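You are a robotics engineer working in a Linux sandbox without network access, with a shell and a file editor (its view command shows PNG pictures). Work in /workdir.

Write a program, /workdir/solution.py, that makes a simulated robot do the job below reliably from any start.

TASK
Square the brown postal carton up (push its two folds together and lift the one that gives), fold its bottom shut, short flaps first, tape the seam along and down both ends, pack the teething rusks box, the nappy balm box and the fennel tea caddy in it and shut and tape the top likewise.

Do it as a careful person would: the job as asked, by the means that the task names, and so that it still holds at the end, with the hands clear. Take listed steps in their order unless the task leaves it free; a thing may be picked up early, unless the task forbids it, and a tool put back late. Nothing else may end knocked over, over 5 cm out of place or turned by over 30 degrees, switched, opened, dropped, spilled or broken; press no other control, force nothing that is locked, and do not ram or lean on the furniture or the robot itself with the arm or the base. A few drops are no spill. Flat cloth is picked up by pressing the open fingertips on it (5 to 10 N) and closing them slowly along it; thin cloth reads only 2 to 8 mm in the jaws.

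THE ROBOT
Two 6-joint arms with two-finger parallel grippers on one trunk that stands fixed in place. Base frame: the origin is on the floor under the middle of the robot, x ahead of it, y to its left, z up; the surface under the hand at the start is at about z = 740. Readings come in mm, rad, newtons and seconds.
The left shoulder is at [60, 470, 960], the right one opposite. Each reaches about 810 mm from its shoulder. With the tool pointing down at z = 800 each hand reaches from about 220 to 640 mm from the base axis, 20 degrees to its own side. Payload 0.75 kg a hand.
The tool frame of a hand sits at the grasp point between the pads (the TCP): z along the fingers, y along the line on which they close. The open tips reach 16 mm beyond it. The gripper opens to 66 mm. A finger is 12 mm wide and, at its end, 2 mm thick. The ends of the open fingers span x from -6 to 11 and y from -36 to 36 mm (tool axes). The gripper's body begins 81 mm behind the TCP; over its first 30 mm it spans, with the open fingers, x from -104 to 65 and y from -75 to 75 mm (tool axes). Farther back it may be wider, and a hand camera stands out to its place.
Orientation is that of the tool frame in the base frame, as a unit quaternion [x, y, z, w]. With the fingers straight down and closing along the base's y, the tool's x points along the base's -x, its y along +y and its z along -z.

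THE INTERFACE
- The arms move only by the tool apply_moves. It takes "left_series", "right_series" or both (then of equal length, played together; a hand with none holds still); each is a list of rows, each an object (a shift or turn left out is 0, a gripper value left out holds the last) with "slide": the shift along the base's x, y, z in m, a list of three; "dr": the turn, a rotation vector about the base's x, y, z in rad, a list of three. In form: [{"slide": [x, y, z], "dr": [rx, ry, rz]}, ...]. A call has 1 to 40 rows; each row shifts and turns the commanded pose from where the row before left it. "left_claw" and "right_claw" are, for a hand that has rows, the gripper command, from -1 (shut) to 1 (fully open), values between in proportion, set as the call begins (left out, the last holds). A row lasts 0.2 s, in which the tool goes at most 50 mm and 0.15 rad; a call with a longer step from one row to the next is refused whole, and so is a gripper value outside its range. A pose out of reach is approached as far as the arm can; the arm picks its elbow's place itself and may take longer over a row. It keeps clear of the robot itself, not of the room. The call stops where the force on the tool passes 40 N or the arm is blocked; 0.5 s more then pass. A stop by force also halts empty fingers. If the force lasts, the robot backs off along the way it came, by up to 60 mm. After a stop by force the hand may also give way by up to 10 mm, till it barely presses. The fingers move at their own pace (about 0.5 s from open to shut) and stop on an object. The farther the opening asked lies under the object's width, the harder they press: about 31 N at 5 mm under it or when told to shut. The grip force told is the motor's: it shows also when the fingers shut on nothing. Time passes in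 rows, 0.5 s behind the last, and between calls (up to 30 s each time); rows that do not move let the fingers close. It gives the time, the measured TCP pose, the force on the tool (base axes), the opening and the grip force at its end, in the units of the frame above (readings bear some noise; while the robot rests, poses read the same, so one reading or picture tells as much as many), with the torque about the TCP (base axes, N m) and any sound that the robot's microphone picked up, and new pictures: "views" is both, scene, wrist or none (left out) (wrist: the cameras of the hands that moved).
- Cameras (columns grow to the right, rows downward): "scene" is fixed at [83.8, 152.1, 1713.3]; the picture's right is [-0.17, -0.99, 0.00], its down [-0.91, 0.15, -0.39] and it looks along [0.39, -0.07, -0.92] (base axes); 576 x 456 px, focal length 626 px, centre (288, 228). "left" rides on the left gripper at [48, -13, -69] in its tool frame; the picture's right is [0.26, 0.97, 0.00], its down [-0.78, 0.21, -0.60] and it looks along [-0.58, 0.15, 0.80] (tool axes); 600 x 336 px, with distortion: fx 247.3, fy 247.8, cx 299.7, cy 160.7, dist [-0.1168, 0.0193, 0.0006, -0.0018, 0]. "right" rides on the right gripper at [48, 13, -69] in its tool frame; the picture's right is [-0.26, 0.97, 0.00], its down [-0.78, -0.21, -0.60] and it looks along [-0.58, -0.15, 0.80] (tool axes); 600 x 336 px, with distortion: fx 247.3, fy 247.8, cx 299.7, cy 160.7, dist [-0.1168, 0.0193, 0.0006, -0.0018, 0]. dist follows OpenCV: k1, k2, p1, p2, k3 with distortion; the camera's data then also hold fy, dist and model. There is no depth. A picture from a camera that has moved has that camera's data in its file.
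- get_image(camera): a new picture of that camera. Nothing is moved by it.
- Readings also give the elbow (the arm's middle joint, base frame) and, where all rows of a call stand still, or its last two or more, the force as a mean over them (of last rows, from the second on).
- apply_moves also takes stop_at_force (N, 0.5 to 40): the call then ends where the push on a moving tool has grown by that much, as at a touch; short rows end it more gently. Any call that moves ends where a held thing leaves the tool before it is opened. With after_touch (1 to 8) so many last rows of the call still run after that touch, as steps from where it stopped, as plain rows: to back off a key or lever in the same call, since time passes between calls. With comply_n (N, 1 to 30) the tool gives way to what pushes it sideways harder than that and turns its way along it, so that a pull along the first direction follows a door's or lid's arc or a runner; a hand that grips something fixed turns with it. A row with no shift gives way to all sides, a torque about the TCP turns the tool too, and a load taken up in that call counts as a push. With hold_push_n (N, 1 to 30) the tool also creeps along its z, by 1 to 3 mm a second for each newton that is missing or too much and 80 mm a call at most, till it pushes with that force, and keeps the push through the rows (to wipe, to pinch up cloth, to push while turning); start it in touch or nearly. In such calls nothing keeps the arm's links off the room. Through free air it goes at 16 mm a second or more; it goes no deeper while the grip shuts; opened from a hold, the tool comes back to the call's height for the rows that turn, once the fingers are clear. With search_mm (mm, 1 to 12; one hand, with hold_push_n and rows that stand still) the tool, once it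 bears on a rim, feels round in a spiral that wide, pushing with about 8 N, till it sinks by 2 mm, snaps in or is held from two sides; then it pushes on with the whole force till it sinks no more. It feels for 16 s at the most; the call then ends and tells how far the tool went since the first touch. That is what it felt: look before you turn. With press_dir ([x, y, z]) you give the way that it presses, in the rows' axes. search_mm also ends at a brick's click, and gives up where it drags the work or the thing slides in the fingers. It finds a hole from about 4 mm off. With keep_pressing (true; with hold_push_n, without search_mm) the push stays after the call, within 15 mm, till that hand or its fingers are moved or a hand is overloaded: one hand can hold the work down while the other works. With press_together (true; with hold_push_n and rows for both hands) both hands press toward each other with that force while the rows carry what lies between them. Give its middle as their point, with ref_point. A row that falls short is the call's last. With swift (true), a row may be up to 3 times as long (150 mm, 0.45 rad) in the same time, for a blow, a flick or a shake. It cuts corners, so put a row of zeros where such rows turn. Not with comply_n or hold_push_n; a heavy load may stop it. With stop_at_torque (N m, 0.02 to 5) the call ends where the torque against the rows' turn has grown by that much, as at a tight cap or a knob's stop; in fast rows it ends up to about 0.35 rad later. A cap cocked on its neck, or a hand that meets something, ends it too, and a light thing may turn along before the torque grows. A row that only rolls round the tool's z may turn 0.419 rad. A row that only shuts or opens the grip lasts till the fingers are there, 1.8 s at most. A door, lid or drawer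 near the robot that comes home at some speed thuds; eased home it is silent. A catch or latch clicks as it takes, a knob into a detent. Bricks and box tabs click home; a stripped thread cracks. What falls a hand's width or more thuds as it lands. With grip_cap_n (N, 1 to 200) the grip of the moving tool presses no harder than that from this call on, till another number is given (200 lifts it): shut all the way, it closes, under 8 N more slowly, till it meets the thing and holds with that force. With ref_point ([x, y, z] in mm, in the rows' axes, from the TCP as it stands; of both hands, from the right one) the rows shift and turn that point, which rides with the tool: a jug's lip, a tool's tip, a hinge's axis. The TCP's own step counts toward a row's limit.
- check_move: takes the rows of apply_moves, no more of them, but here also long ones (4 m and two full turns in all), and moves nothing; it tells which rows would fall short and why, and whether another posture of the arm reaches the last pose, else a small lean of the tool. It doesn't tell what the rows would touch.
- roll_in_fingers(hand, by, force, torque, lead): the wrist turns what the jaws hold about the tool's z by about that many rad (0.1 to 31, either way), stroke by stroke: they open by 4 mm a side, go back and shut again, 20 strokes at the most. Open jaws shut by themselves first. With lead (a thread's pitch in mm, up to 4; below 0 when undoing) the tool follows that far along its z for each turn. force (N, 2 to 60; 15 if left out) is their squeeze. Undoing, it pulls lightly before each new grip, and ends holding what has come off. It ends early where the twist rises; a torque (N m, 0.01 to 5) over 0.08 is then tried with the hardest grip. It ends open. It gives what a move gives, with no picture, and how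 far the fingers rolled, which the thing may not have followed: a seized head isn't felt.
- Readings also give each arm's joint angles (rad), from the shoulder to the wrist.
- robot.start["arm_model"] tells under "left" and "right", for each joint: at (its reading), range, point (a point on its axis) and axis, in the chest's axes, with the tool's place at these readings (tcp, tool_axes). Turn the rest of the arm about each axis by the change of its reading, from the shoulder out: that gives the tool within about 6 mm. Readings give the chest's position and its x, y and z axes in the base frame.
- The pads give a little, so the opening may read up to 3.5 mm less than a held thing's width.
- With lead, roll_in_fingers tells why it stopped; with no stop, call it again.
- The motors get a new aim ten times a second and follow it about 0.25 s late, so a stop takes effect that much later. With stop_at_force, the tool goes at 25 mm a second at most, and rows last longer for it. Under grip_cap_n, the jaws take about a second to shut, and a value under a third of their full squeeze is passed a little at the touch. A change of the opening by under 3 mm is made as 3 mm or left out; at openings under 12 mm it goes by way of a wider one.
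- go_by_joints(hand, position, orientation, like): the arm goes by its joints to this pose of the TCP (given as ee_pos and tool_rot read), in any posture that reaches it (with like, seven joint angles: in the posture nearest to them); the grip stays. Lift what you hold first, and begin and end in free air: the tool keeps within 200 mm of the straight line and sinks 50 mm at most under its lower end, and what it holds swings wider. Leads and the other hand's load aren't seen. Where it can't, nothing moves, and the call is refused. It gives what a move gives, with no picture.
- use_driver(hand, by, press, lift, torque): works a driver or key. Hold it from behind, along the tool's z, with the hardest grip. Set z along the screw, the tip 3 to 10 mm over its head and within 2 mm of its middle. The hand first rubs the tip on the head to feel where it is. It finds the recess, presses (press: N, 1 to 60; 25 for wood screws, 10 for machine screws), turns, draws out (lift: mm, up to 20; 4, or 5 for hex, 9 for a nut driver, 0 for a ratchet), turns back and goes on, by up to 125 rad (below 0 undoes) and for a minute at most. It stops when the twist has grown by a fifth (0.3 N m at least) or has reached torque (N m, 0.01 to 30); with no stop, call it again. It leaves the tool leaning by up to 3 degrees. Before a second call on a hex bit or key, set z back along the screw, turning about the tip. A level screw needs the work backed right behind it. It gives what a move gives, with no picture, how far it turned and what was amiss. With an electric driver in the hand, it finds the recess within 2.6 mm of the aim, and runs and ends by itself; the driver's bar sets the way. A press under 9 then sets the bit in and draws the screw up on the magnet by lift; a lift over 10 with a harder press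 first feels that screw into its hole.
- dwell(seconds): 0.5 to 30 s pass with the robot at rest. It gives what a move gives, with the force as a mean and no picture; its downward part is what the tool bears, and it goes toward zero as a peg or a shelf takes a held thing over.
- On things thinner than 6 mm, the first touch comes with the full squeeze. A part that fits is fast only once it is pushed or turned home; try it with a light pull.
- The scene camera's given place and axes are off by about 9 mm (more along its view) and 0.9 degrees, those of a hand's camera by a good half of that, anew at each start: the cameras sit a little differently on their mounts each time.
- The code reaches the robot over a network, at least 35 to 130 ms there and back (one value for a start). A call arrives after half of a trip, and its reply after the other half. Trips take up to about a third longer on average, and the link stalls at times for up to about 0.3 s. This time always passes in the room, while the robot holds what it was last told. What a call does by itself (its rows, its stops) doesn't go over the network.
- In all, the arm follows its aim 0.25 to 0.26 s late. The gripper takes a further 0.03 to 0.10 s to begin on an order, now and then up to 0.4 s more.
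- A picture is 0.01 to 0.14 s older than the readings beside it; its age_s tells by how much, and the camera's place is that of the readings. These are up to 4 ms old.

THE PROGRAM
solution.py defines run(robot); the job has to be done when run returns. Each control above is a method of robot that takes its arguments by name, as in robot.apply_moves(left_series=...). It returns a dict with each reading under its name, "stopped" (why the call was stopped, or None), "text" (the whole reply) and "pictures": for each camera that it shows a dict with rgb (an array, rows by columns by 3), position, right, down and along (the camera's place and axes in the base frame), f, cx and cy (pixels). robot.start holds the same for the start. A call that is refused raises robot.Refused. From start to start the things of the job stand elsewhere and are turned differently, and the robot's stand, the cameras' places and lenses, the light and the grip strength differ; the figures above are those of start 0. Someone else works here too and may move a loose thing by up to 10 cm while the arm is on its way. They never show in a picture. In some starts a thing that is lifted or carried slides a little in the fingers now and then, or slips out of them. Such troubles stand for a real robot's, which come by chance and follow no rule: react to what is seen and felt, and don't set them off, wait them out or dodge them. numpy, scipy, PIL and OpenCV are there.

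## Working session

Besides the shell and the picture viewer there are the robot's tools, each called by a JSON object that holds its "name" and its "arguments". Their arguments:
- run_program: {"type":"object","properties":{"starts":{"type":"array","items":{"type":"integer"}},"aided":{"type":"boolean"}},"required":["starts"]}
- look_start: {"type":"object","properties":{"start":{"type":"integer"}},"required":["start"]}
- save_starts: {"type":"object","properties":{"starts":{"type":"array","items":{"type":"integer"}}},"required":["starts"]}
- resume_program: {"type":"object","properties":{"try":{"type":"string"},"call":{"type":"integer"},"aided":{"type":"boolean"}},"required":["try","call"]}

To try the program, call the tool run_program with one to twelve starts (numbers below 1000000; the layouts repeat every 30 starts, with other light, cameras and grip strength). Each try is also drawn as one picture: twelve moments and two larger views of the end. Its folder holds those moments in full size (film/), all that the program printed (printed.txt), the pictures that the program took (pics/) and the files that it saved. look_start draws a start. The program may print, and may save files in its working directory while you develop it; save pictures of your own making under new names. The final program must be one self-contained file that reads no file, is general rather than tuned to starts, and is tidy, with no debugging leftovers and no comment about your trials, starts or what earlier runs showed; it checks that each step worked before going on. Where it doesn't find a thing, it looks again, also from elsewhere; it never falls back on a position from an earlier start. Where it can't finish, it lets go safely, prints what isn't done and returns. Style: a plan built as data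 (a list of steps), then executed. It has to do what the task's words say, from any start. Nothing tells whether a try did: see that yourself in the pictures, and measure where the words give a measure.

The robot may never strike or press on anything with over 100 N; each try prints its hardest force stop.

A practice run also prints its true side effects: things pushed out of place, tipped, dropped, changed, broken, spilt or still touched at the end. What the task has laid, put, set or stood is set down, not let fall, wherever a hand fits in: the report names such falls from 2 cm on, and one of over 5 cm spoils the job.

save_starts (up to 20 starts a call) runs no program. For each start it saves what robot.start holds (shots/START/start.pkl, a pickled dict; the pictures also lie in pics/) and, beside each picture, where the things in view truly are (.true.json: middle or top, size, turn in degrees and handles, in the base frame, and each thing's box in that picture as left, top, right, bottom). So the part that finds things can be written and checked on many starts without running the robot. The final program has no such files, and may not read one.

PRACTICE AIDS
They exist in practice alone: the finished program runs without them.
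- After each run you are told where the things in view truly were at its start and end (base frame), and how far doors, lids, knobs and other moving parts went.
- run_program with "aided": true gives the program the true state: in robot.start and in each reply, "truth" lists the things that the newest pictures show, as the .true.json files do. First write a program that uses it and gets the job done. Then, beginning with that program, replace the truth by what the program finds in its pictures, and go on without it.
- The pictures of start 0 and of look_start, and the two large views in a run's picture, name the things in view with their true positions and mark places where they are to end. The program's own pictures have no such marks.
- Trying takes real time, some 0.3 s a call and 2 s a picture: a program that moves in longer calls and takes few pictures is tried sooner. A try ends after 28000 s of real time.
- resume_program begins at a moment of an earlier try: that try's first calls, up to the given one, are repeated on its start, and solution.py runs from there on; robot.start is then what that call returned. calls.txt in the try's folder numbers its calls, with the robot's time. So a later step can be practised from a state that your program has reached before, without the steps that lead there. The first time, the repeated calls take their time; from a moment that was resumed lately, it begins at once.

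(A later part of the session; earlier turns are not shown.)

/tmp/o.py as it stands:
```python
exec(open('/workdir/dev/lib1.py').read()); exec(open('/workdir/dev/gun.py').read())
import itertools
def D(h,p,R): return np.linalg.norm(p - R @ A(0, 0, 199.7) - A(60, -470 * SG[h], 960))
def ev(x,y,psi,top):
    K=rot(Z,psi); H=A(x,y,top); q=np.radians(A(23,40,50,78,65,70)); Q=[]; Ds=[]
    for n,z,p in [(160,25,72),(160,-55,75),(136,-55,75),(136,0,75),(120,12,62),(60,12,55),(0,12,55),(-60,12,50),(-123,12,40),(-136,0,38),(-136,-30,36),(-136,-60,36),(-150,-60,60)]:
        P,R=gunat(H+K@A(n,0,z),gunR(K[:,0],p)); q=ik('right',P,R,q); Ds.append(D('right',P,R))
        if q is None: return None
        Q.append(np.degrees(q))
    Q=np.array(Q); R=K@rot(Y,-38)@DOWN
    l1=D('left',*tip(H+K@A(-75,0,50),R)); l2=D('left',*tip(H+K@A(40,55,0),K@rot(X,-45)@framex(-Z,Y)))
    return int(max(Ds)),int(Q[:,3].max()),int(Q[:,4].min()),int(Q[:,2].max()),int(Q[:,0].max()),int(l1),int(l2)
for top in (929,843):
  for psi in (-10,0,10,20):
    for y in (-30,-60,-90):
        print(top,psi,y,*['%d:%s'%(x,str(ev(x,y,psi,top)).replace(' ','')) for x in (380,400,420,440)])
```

```bash
cd /workdir; ls; ls dev dev/f; wc -l dev/f/*.py dev/ov.py dev/rp.py dev/o.py; cat dev/B; cat dev/LS; ls runs | tail -8
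```

```text
__pycache__
dev
pics
runs
shots
solution.py
start0
dev:
B
FILES
L
LS
R
RP
S
TP
build.sh
cfg.py
dry.py
e1.py
e2.py
e3.py
e4.py
e5.py
e6.py
e7.py
ed.py
f
f_079
fitj.py
fitk.py
fl.py
fo.py
fo_old.py
ft.py
gaps.py
geo.py
gun.py
ld.py
lib0.py
lib1.py
m.py
o.py
ov.py
ov_079.py
pk.py
plot.py
rp.py
see.py
sheet.py
sq.py
sq_old.py
st.py
t1.py
t10.py
t2.py
t3.py
t4.py
t5.py
t6.py
t7.py
t8.py
t9.py
t_cal.py
t_fing.py
t_goods.py
t_gun.py
t_held.py
tc.py
tp.py
vt.py

dev/f:
a_base.py
b_arm.py
c_see.py
d_models.py
e_eyes.py
g_carton.py
h_things.py
i_plan.py
   93 dev/f/a_base.py
  258 dev/f/b_arm.py
  310 dev/f/c_see.py
  104 dev/f/d_models.py
  133 dev/f/e_eyes.py
  535 dev/f/g_carton.py
  248 dev/f/h_things.py
   53 dev/f/i_plan.py
  146 dev/ov.py
   43 dev/rp.py
   31 dev/o.py
 1954 total
#!/usr/bin/env python3
# B [truth=ctg] [until=N] [halt=1] [dump=0] [from=RUNDIR:STEP[:k]] | B final : build solution.py
import sys, glob, pickle, py_compile
src = ''.join(open(f).read().rstrip() + '\n\n\n' for f in sorted(glob.glob('/workdir/dev/f/*.py'))).rstrip() + '\n'
if sys.argv[1:] != ['final']:
    C = dict(truth='')
    for a in sys.argv[1:]:
        k, v = a.split('='); C[k] = int(v) if v.isdigit() else v
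    if 'from' in C:
        d, step, *k = C.pop('from').split(':'); L = []
        with open(glob.glob('/workdir/runs/%s*' % d)[0] + '/steps.pkl', 'rb') as f:
            while True:
                try: L.append(pickle.load(f))
                except EOFError: break
        C['call'], C['first'], C['state'] = [l for l in L if l[1] == int(step)][int(k[0]) if k else 0]; print('resume', glob.glob('/workdir/runs/%s*' % d)[0], 'call', C['call'])
    src += '\nCFG = %r\n' % C + open('/workdir/dev/ov.py').read()
open('/workdir/solution.py', 'w').write(src); py_compile.compile('/workdir/solution.py', doraise=True)
#!/bin/bash
# events of the runs with this number
for d in /workdir/runs/$1*; do echo "## $(basename $d)"; awk '/=====/{s=$2" "$3; if($2=="END")print "END"; next} /STOP|TROUBLE|FAIL|HEARD [^s]|UNSEEN|!!/{print s": "$0}' $d/log.txt | grep -v "stand_up: !! joints" | cut -c1-170; done
080_start35
080_start37
080_start42
080_start43
080_start49
081_start37
081_start43
081_start49
```

```bash
cd /workdir; cat dev/ov.py; cat dev/ed.py
```

```text
# ================================================================ DEV OVERLAY
import pickle, os, time, traceback
np.set_printoptions(precision=1, suppress=True, linewidth=200)
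def log(*a):
    with open('log.txt', 'a') as f: f.write(' '.join(' '.join(str(x) for x in a).split()).replace('[ ', '[') + '\n')
def I(v): return np.round(v).astype(int)
class Rec:
    def __init__(s, robot):
        s.r = robot; s.start = s.last = robot.start; s.Refused = robot.Refused; s.n = CFG.get('call', 0); s.T = {}; s.pics = {}
    def __getattr__(s, name):
        def call(**kw):
            r = getattr(s.r, name)(**kw); s.n += 1
            if name == 'get_image':
                s.pics.update(r['pictures']); s.T.update({t['name'].replace('brown postal carton', 'c'): t for t in r.get('truth', [])})
            else:
                s.last = r; s.T = {}; s.pics = {}
                if r['stopped']: log(s.n, 'STOP', r['stopped'][:90])
                if r.get('heard') and 'rip' not in r['heard']: log(s.n, 'HEARD', r['heard'])
            return r
        return call
def true_carton(T, like):
    P, Q, D, E = [], [], [], []; th = np.nan; fl = np.full(8, np.nan)
    for k, sg in (('c left wall', 0), ('c right wall', 0), ('c back wall', 1)):
        if k in T: th = 180 - T[k]['now'] if sg else T[k]['now']
    if np.isnan(th): th = 2 if like.opening < 6 else 88
    d = vec(cosd(th), 0, sind(th)); mid = dict(front=-86.75 * d, back=86.75 * d, left=-121.75 * X, right=121.75 * X); ax = dict(front=-X, back=X, left=d, right=-d)
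    if th < 12 and 'c' in T: return Carton('lying', *T['c']['centre'][:2], T['c']['yaw'], th)
    for k, t in T.items():
        w = k.split()
        if k == 'c': P.append(mid['front']); Q.append(t['centre'])
        elif w[0] == 'c' and w[-1] == 'wall': P.append(mid[w[1]]); Q.append(t['centre'])
        elif w[0] == 'c' and w[-1] == 'flap':
            e = 1 if w[2] == 'top' else -1; fl[list(mid).index(w[1]) + 2 + 2 * e] = t['now']
            P.append(mid[w[1]] + e * Y * (47 if w[1] in ('left', 'right') else 50.5)); Q.append(t['pivot']); D.append(-e * ax[w[1]] * 60); E.append(vec(*t['axis']) * 60)
    if len(P) < 2 or not D: return None
    P, Q = np.array(P), np.array(Q); R = Rotation.align_vectors(np.r_[Q - Q.mean(0), E], np.r_[P - P.mean(0), D])[0].as_matrix(); G = Q.mean(0) - R @ P.mean(0)
    k = np.argmax(np.abs(R[2]))
    if k == 2:
        if 'c' in T: return Carton('lying', *T['c']['centre'][:2], T['c']['yaw'], th)
        return Carton('lying', *(G - 86.75 * R @ d)[:2], heading(R[:, 0]), th)
    if k == 0: st = 'on end'; up = R[:, 1]; n = R[:, 0] * np.sign(R[2, 0]); yaw = heading(-up)
    else:
        st = 'upright' if R[2, 1] > 0 else 'inverted'; up = R[:, 1] * np.sign(R[2, 1]); n = R[:, 0] * np.sign(R[:, 0] @ rot(Z, like.yaw)[:, 0]); yaw = heading(n)
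    f = fl[4:] if up @ R[:, 1] > 0 else fl[:4]
    return Carton(st, G[0], G[1], yaw, th if up @ R[:, 1] > 0 else 180 - th, *(f[:2] if np.cross(n, up) @ R[:, 2] > 0 else f[1::-1]), *(f[2:] if n @ R[:, 0] > 0 else f[:1:-1]))
def true_thing(T, thing):
    t = [t for k, t in T.items() if thing.name in k]
    if t: return thing._replace(x=t[0]['centre'][0], y=t[0]['centre'][1], yaw=thing.yaw + (wrap(t[0]['yaw'] - thing.yaw, thing.period) if thing.period else 0))
def true_gun(T, pose):
    g = T.get('red tape gun'); Rk = pose.axes @ GUN_GRIP.axes.T
    if not g: return None
    c = vec(*g['centre']); d = vec(*g['handles'][0]) - c; z = unit(Rk[:, 2] * vec(1, 1, 0) + 1e-6 * X) * sind(g['tilt']) + Z * cosd(g['tilt'])
    return Pose(c, Rotation.align_vectors([d, z * 60], [vec(-93.7, -17.5, 0), Z * 60])[0].as_matrix())
THINGS = {t.name: t for t in (RUSKS, BALM, CADDY, GUN)}
def plain(v):
    if isinstance(v, Thing): return ('Thing', v.name, *v[-3:])
    if isinstance(v, (Carton, Pose, Load)): return (type(v).__name__, *v)
    if isinstance(v, (list, tuple)): return [plain(u) for u in v]
    if isinstance(v, dict): return {k: plain(u) for k, u in v.items()}
    return v
def fancy(v):
    if isinstance(v, tuple): return Thing(*THINGS[v[1]][:-3], *v[2:]) if v[0] == 'Thing' else globals()[v[0]](*v[1:])
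    if isinstance(v, list): return [fancy(u) for u in v]
    if isinstance(v, dict): return {k: fancy(u) for k, u in v.items()}
    return v
def eye_state(e): return plain({k: v for k, v in e.__dict__.items() if k not in ('robot', 'arms', 'finger_views')})
def dump(e, kind, args, state):
    r = e.robot
    if not CFG.get('dump', 1): return
    pics = {c: {**p, 'rgb': cv2.imencode('.png', p['rgb'])[1]} for c, p in r.pics.items()}
    with open('cases.pkl', 'ab') as f: pickle.dump(dict(kind=kind, n=r.n, step=CFG.get('now'), args=plain(args), eyes=state, pics=pics, T=r.T, readings={k: v for k, v in r.last.items() if k not in ('pictures', 'text', 'truth', 'arm_model')}), f)
def fmt(c): return '%s %s' % (c.stance, I(np.nan_to_num(vec(*c[1:]), nan=999))) if c else 'None'
_carton, _thing, _held = Eyes.carton, Eyes.thing, getattr(Eyes, 'held_gun', None)
def e_carton(e, expected, cameras):
    st = eye_state(e); t0 = time.process_time(); err = None
    try: c = _carton(e, expected, cameras)
    except Trouble as x: c, err = None, x
    t = true_carton(e.robot.T, c or expected[0]); dump(e, 'carton', (expected, list(cameras)), st)
    log(e.robot.n, 'carton', len(cameras) + 1, fmt(t or c), *(('err', np.nan_to_num(vec(*c[1:4]) - vec(*t[1:4])), I(np.nan_to_num(vec(*c[4:]) - vec(*t[4:])))) if c and t else ('' if c else 'UNSEEN',)), '%.1fs' % (time.process_time() - t0))
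    if 'c' in CFG['truth'] and t: return Carton(t.stance, *np.where(np.isnan(t[1:]), expected[0][1:], t[1:]))
    if err: raise err
    return c
def e_thing(e, camera, thing, reach):
    st = eye_state(e); c = _thing(e, camera, thing, reach); t = true_thing(e.robot.T, thing); dump(e, 'thing', (camera, thing, reach), st)
    log(e.robot.n, thing.name[:8], I((t or c)[-3:]) if t or c else '', *(('err', vec(*c[-3:]) - vec(*t[-3:])) if c and t else ('' if c else 'UNSEEN',)))
    return t if 't' in CFG['truth'] else c
def e_held(e, *args):
    st = eye_state(e)
    try: r = _held(e, *args)
    finally: dump(e, 'held', args, st)
    t = true_gun(e.robot.T, e.arms.right.pose); CFG['gun'] = (r[0], t)
    return (t, *r[1:]) if 'g' in CFG['truth'] and t else r
Eyes.carton, Eyes.thing, Eyes.held_gun = e_carton, e_thing, e_held
_tgo = Taping.go
def t_go(s, *W, **kw):
    r = _tgo(s, *W, **kw); c, t = CFG['gun']; R = s.arms.robot; site = s.site(); loc = lambda g: site.axes.T @ (g.position + g.axes @ ROLLER - site.position); w = W[-1]
    tc = true_carton(R.T, s.job.carton); pit = lambda g: np.degrees(np.arctan2(-g.axes[2, 0], g.axes[:, 0] @ site.axes[:, 0])); est = loc(c)
    if tc and t: site = moved(tc.site(), 5.25 * Z)
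    log(R.n, 'T', I(w[:3]), w[3] if len(w) > 3 else '', '>', *((I(loc(t)), 'p%.0f' % pit(t), 'e', I(est - loc(t))) if t else (I(est), 'p%.0f' % pit(c))), 'M%.1f' % R.last['right_ft_torque'][1], 'w%.0f' % s.arms.right.opening, 'D%d' % np.linalg.norm(forward('right', s.arms.right.joints).wrist - shoulder('right')), R.last.get('heard') or '')
    return r
Taping.go = t_go
LIM = vec([-3.05, 3.05], [-1.81, 1.22], [0.035, 3.1], [-3.05, 3.05], [-1.83, 2.19], [-3.05, 3.05])
_aims = Hand.aims
def h_aims(h, poses):
    q = h.joints
    for p in [h.goal] + poses:
        q1 = inverse(h.name, p, q)
        if (q1 < LIM[:, 0]).any() or (q1 > LIM[:, 1]).any() or np.abs(q1 - q).max() > .6 or q1[2] < .3: log('!! joints', h.name, I(p.position), I(np.degrees(q)), I(np.degrees(q1))); break
        q = q1
    return _aims(h, poses)
Hand.aims = h_aims
_go = Arms.go
def a_go(a, *args, **kw):
    _go(a, *args, **kw)
    with open('moves.txt', 'a') as f:
        for n, h in a.hands.items():
            if n in kw: f.write(' '.join(('%d %s %s e%s %.1f F%s w%.1f' % (a.robot.n, n[0], I(h.tip), h.pose.position - h.goal.position, np.degrees(np.linalg.norm(to_rotvec(h.pose.axes @ h.goal.axes.T))), I(h.force), h.opening)).split()).replace('[ ', '[') + '\n')
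Arms.go = a_go
_job = Job.__init__
def j_init(job, robot):
    if 'state' not in CFG: return _job(job, robot)
    S = pickle.loads(CFG['state'])
    if 'left_ee_pos' not in robot.start: robot.start = robot.last = {**robot.start, **S['readings']}
    _job(job, robot)
    job.__dict__.update(fancy(S['job'])); job.eyes.__dict__.update(fancy(S['eyes']))
    for n, h in job.arms.hands.items(): h.__dict__.update(fancy(S[n]))
Job.__init__ = j_init
def logged(i, step):
    def action(job, *a):
        r = job.arms.robot; CFG['now'] = step.action.__name__
        S = dict(job=plain({k: v for k, v in job.__dict__.items() if k not in ('arms', 'eyes', 'put_back')}), eyes=eye_state(job.eyes), readings={k: v for k, v in r.last.items() if k not in ('pictures', 'text', 'truth', 'arm_model')}, **{n: plain(h.__dict__) for n, h in job.arms.hands.items()})
        with open('steps.pkl', 'ab') as f: pickle.dump((r.n, i, pickle.dumps(S)), f)
        log('=====', i, step.action.__name__, 'call', r.n, 't%d' % r.last['time_s'])
        if i > CFG.get('until', 99): raise SystemError('until')
        try: return step.action(job, *a)
        except Trouble as x:
            log('TROUBLE', x)
            if CFG.get('halt'): raise SystemError('halt')
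            raise
    return step._replace(action=action)
PLAN[:] = [logged(i, s) if i >= CFG.get('first', 0) else s._replace(action=lambda *a: None) for i, s in enumerate(PLAN)]
_run = run
def run(robot):
    try: _run(Rec(robot)); log('===== END')
    except Exception as x: log('FAILED', repr(x), [(f.name, f.lineno) for f in traceback.extract_tb(x.__traceback__)[-4:]])
def edit(p, *pairs):
    p='/workdir/dev/f/'+p if '/' not in p else p; s=open(p).read()
    for a,b in zip(pairs[::2],pairs[1::2]):
        if isinstance(a,tuple):
            i=s.index(a[0]); j=s.index(a[1],i) if a[1] else len(s); s=s[:i]+b+s[j:]
        else:
            assert s.count(a)==1,(p,a,s.count(a)); s=s.replace(a,b)
    open(p,'w').write(s)
```

```bash
cd /workdir; cat dev/f/a_base.py dev/f/b_arm.py
```

```text
"""Square up a postal carton, fold and tape its bottom, pack the three goods, and fold and tape its top.

Lengths are in mm, forces in N, and angles in degrees unless they belong to joints or rotation vectors.
The job is the list PLAN at the end of the file; every step looks, acts and checks what it did.
"""
import re
from collections import namedtuple

import cv2
import numpy as np
from scipy.spatial.transform import Rotation

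TABLE = 740.0
X, Y, Z = np.eye(3)
ZERO = np.zeros(3)
DOWN = np.diag([-1.0, 1.0, -1.0])
HANDS = {"left": 1, "right": -1}


class Trouble(Exception):
    """A step didn't come out as it should."""


def check(condition, complaint):
    if not condition:
        raise Trouble(complaint)


# ---------------------------------------------------------------- geometry

def vec(*values):
    return np.array(values, float)


def unit(v):
    return np.asarray(v, float) / np.linalg.norm(v)


def sind(angle):
    return np.sin(np.radians(angle))


def cosd(angle):
    return np.cos(np.radians(angle))


def wrap(angle, period=360):
    return (angle + period / 2) % period - period / 2


def ramp(value, low, high):
    return np.clip((value - low) / (high - low), 0, 1)


def mix(one, other, t):
    return one + (other - one) * t


def from_rotvec(v):
    return cv2.Rodrigues(np.asarray(v, float))[0]


def to_rotvec(R):
    return Rotation.from_matrix(R).as_rotvec()


def rot(axis, angle):
    return from_rotvec(unit(axis) * np.radians(angle))


def slerp(R0, R1, t):
    return from_rotvec(to_rotvec(R1 @ R0.T) * t) @ R0


def axes_zy(z, y):
    """The axes whose z is given and whose y is nearest to the given one."""
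    x = unit(np.cross(y, z))
    return np.column_stack([x, np.cross(unit(z), x), unit(z)])


def axes_zx(z, x):
    """The axes whose z is given and whose x is nearest to the given one."""
    return axes_zy(z, np.cross(z, x))


def heading(direction):
    return np.degrees(np.arctan2(direction[1], direction[0]))


def at_height(point, z):
    return vec(point[0], point[1], z)


# ---------------------------------------------------------------- moving the arms

TO_ELBOW, FOREARM, TO_TCP, TO_TIP = vec(59.55, 0, 300), 300.0, 199.7, 16.0
STIFFNESS = vec(80, 220, 180, 25, 40, 15)
PLAY = np.radians([0.13, 0.25, 0.23, 0.2, 0.15, 0.17])
PLAY_PER_GIVE = vec(0, 0.5, 0.3, 0, 0, 0.2)
OPEN = 66.0

Arm = namedtuple("Arm", "position axes jacobian elbow wrist")
Pose = namedtuple("Pose", "position axes force", defaults=[ZERO])
Load = namedtuple("Load", "weight centre contact", defaults=[0, ZERO, ZERO])
BASE = Pose(ZERO, np.eye(3))


def tip_at(point, axes, force=ZERO):
    """The pose that has the fingertips at this point, pushing with this force."""
    return Pose(point - TO_TIP * axes[:, 2], axes, force)


def moved(pose, shift):
    return pose._replace(position=pose.position + shift)


def between(one, other, t):
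    return Pose(mix(one.position, other.position, t), slerp(one.axes, other.axes, t), mix(one.force, other.force, t))


def listed(path):
    return path if isinstance(path, list) else [path]


def within(frame, poses):
    """A pose, or a list of poses, that is given in a frame, in the base's axes."""
    if isinstance(poses, list):
        return [within(frame, pose) for pose in poses]
    return Pose(frame.position + frame.axes @ poses.position, frame.axes @ poses.axes, frame.axes @ poses.force)


def inverted(frame):
    return Pose(-frame.axes.T @ frame.position, frame.axes.T)


def both(pose, *waypoints):
    """A path for each hand: pose(side, *waypoint), where side is 1 on the left and -1 on the right."""
    return {hand: [pose(side, *waypoint) for waypoint in waypoints or [()]] for hand, side in HANDS.items()}


def shoulder(hand):
    return vec(60, 470 * HANDS[hand], 960)


def forward(hand, q):
    """Where an arm's parts are at these joint angles."""
    side, base = -HANDS[hand], shoulder(hand)
    waist = from_rotvec(side * q[0] * Z)
    elbow = base + waist @ from_rotvec(q[1] * Y) @ TO_ELBOW
    forearm = waist @ from_rotvec((q[1] + q[2]) * Y)
    wrist = elbow + FOREARM * forearm[:, 2]
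    rolled = forearm @ from_rotvec(side * q[3] * Z)
    axes = rolled @ from_rotvec(q[4] * Y) @ from_rotvec(side * q[5] * Z)
    position = wrist + TO_TCP * axes[:, 2]
    hinges = vec(side * Z, waist[:, 1], waist[:, 1], side * forearm[:, 2], rolled[:, 1], side * axes[:, 2])
    levers = position - vec(base, base, elbow, wrist, wrist, wrist)
    return Arm(position, axes, np.c_[np.cross(hinges, levers) / 1000, hinges].T, elbow, wrist)


def inverse(hand, pose, near=None):
    """The joint angles for a pose of the tool: those nearest to `near`, or those with the wrist unwound."""
    side, upper = -HANDS[hand], np.linalg.norm(TO_ELBOW)
    to_wrist = pose.position - TO_TCP * pose.axes[:, 2] - shoulder(hand)
    cosine = (to_wrist @ to_wrist - upper ** 2 - FOREARM ** 2) / (2 * upper * FOREARM)
    if cosine > 1.02:
        raise Trouble(f"the {hand} hand can't reach {pose.position.round()}")
    bend, crook = np.arccos(min(cosine, 1)), np.arctan2(TO_ELBOW[0], TO_ELBOW[2])
    waist = np.arctan2(to_wrist[1], to_wrist[0])
    lean = np.arctan2(np.hypot(*to_wrist[:2]), to_wrist[2])
    lean -= np.arctan2(FOREARM * np.sin(bend), upper + FOREARM * np.cos(bend))
    M = (from_rotvec(waist * Z) @ from_rotvec((lean + bend) * Y)).T @ pose.axes
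    q = vec(side * waist, lean - crook, bend + crook, side * np.arctan2(M[1, 2], M[0, 2]),
            np.arccos(np.clip(M[2, 2], -1, 1)), side * np.arctan2(M[2, 1], -M[2, 0]))
    if near is None:
        return q
    postures = [q, q * vec(1, 1, 1, 1, -1, 1) + vec(0, 0, 0, np.pi, 0, np.pi)]
    postures = [near + wrap(posture - near, 2 * np.pi) for posture in postures]
    return min(postures, key=lambda posture: np.abs(posture - near).sum())


def sag(arm, hand):
    """How far the soft joints give under the arm's own weight."""
    def lever(point, pivot, joint):
        return np.cross(point - pivot, Z) @ arm.jacobian[3:, joint] / 1000

    return np.radians([0, lever(1.1 * arm.elbow + 1.2 * arm.wrist + 0.5 * arm.position, 2.8 * shoulder(hand), 1),
                       lever(0.4 * arm.wrist + 1.2 * arm.position, 1.6 * arm.elbow, 2),
                       2.2 * lever(arm.position, arm.wrist, 3), 1.2 * lever(arm.position, arm.wrist, 4), 0])


def strain(arm, force, point):
    """How far the joints must be driven on for a point of the tool to exert this force."""
    return arm.jacobian.T @ np.r_[force, np.cross(arm.axes @ point, force) / 1000] / STIFFNESS


class Hand:
    """One arm. `reading` is where its tool is read to be, `pose` where it is given the joints' `offsets`, and `goal`
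    where it should be. `aim` is what the motors are told, which lies beyond the goal by as much as the joints give
    under weight, friction and the wanted push."""

    def __init__(self, name, readings):
        self.name = name
        self.offsets, self.slack = np.zeros((2, 6))
        self.read(readings)
        self.load = Load()
        self.goal = self.pose
        self.aim = self.aims([self.goal])[0]

    def read(self, readings):
        self.reading = Pose(vec(*readings[f"{self.name}_ee_pos"]),
                            Rotation.from_quat(readings[f"{self.name}_tool_rot"]).as_matrix())
        self.angles = np.delete(readings[f"{self.name}_joint angles"], 2)
        self.force = vec(*readings[f"{self.name}_force"])
        self.opening = readings[f"{self.name}_grip_width"]
        self.correct(self.offsets)

    def correct(self, offsets):
        self.offsets, self.joints = offsets, self.angles + offsets
        told, true = forward(self.name, self.angles), forward(self.name, self.joints)
        self.pose = Pose(self.reading.position + true.position - told.position,
                         true.axes @ told.axes.T @ self.reading.axes)
        self.tip = self.pose.position + TO_TIP * self.pose.axes[:, 2]

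    def aims(self, poses):
        q, driven, aims = self.joints, None, []
        for pose in [self.goal] + poses:
            q = inverse(self.name, pose, q)
            arm = forward(self.name, q)
            push = strain(arm, pose.force, self.load.contact)
            if driven is not None:
                self.slack = np.clip(self.slack + np.degrees(q + push - driven) / 0.15, -1, 1)
                give = push + sag(arm, self.name) + strain(arm, self.load.weight * Z, self.load.centre)
                give += (PLAY + PLAY_PER_GIVE * abs(give)) * self.slack
                aims.append(Pose(*forward(self.name, q + give - self.offsets)[:2]))
            driven = q + push
        return aims

    def row(self, aim):
        slide, turn = aim.position - self.aim.position, to_rotvec(aim.axes @ self.aim.axes.T)
        slide = np.round(slide * 49 / max(49, np.linalg.norm(slide)), 1)
        turn = np.round(turn * 0.147 / max(0.147, np.linalg.norm(turn)), 3)
        self.aim = Pose(self.aim.position + slide, from_rotvec(turn) @ self.aim.axes)
        return {"slide": np.round(slide / 1000, 4).tolist(), "dr": turn.tolist()}

    def trim(self, gain=0.7, along=None):
        """Has the next move make up for the miss of the last one, which must not be due to a touch."""
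        miss = self.pose.position - self.goal.position
        if along is None:
            turn = from_rotvec(gain * to_rotvec(self.pose.axes @ self.goal.axes.T))
            self.aim = Pose(self.aim.position + gain * miss, turn @ self.aim.axes)
        else:
            self.aim = moved(self.aim, gain * (miss @ along) * along)


class Arms:
    """Both arms. Paths are given as left=... and right=..., each a pose or a list of poses in the given frame."""

    def __init__(self, robot):
        self.robot = robot
        self.hands = {name: Hand(name, robot.start) for name in HANDS}
        self.left, self.right = self.hands.values()
        self.heard = ""

    def note(self, reply):
        for hand in self.hands.values():
            hand.read(reply)
        self.heard += str(reply.get("heard") or "")
        return reply

    def go(self, frame=BASE, speed=30, turn=0.11, rest=1, options=None, **paths):
        """Follows the paths together, at most `speed` mm and `turn` rad a row, and rests for some rows."""
        paths = {name: within(frame, listed(path)) for name, path in paths.items()}
        poses = {name: [self.hands[name].goal] for name in paths}
        for k in range(max(map(len, paths.values()))):
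            legs = {name: (poses[name][-1], path[min(k, len(path) - 1)]) for name, path in paths.items()}
            count = max(max(np.linalg.norm(b.position - a.position) / speed,
                            np.linalg.norm(b.force - a.force) / min(3, 0.4 * speed),
                            np.linalg.norm(to_rotvec(b.axes @ a.axes.T)) / turn, 1) for a, b in legs.values())
            for name, leg in legs.items():
                poses[name] += [between(*leg, t) for t in np.linspace(0, 1, 1 + int(np.ceil(count)))[1:]]
        aims = {name: self.hands[name].aims(row[1:] + row[-1:] * rest) for name, row in poses.items()}
        for name, row in poses.items():
            self.hands[name].goal = row[-1]
        self.heard = ""
        self.play(aims, options or {})

    def play(self, aims, options):
        """Sends the rows. A stop slackens both arms; after a harmless one they take up their way again. A load at
        arm's length can read as a push, and open fingers that shift on the card as a thing let go."""
        stops = 0
        while any(aims.values()):
            rows = {f"{name}_series": [self.hands[name].row(aim) for aim in row[:40]] for name, row in aims.items()}
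            why = self.note(self.robot.apply_moves(**rows, **options))["stopped"]
            if not why:
                aims = {name: row[40:] for name, row in aims.items()}
                continue
            stops += 1
            reached = int((re.findall(r"row (\d+)", why) or [1])[0])
            left_over = max(1, len(next(iter(aims.values()))) - reached + 1)
            for name, hand in self.hands.items():
                row = aims.get(name, [hand.aim] * left_over)[-left_over:]
                aims[name] = [between(hand.reading, row[0], t) for t in np.linspace(0, 1, 6)[1:]] + row
                hand.aim = hand.reading
            if stops > (3 if "left the tool" in why else 1 if self.right.load.weight else 0):
                for hand in self.hands.values():
                    hand.goal = hand.pose
                raise Trouble(why)

    def fly(self, frame=BASE, speed=30, **paths):
        """Follows paths that end in free air."""
        self.go(frame, speed, **paths)
        for name in paths:
            self.hands[name].trim()

    def swing(self, frame=BASE, **paths):
        """Goes through free air to the paths' ends by turning each joint evenly."""
        ends = {name: (inverse(name, self.hands[name].goal, self.hands[name].joints),
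                       inverse(name, within(frame, listed(path)[-1]))) for name, path in paths.items()}
        shares = np.linspace(0, 1, 2 + int(max(np.abs(b - a).max() for a, b in ends.values()) / 0.2))[1:]
        self.fly(**{name: [Pose(*forward(name, mix(*end, t))[:2]) for t in shares] for name, end in ends.items()})

    def grip(self, force=200, **openings):
        """Sets the fingers' opening; 0 shuts them, with at most this force."""
        options = {f"{name}_claw": min(1.0, 2 * opening / OPEN - 1) for name, opening in openings.items()}
        self.go(rest=3 if force == 200 else 7, options={**options, "grip_cap_n": force},
                **{name: self.hands[name].goal for name in openings})

    def touch(self, frame, **paths):
        """Lowers the hands in small steps until they stop following; gives how far above the paths' ends that was."""
        poses = {name: within(frame, listed(path)[-1]) for name, path in paths.items()}
        step, height, heights = 2.5, 7.0, {}
        self.go(speed=5, **{name: moved(pose, height * Z) for name, pose in poses.items()})
        free = {name: (self.hands[name].pose.position[2] - self.hands[name].goal.position[2], self.hands[name].force[2])
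                for name in poses}
        while len(heights) < len(poses):
            height -= step
            if height < -18:
                raise Trouble("the fingers met nothing")
            before = {name: self.hands[name].pose.position[2] for name in poses if name not in heights}
            self.go(speed=4, **{name: moved(poses[name], height * Z) for name in before})
            for name, was in before.items():
                hand, (miss, force) = self.hands[name], free[name]
                z = hand.pose.position[2]
                if hand.force[2] - force > 12 or (was - z < 0.2 * step and z - hand.goal.position[2] - miss > 3):
                    heights[name] = z - poses[name].position[2]
        return heights

    def wait(self, seconds):
        self.note(self.robot.dwell(seconds=seconds))
```

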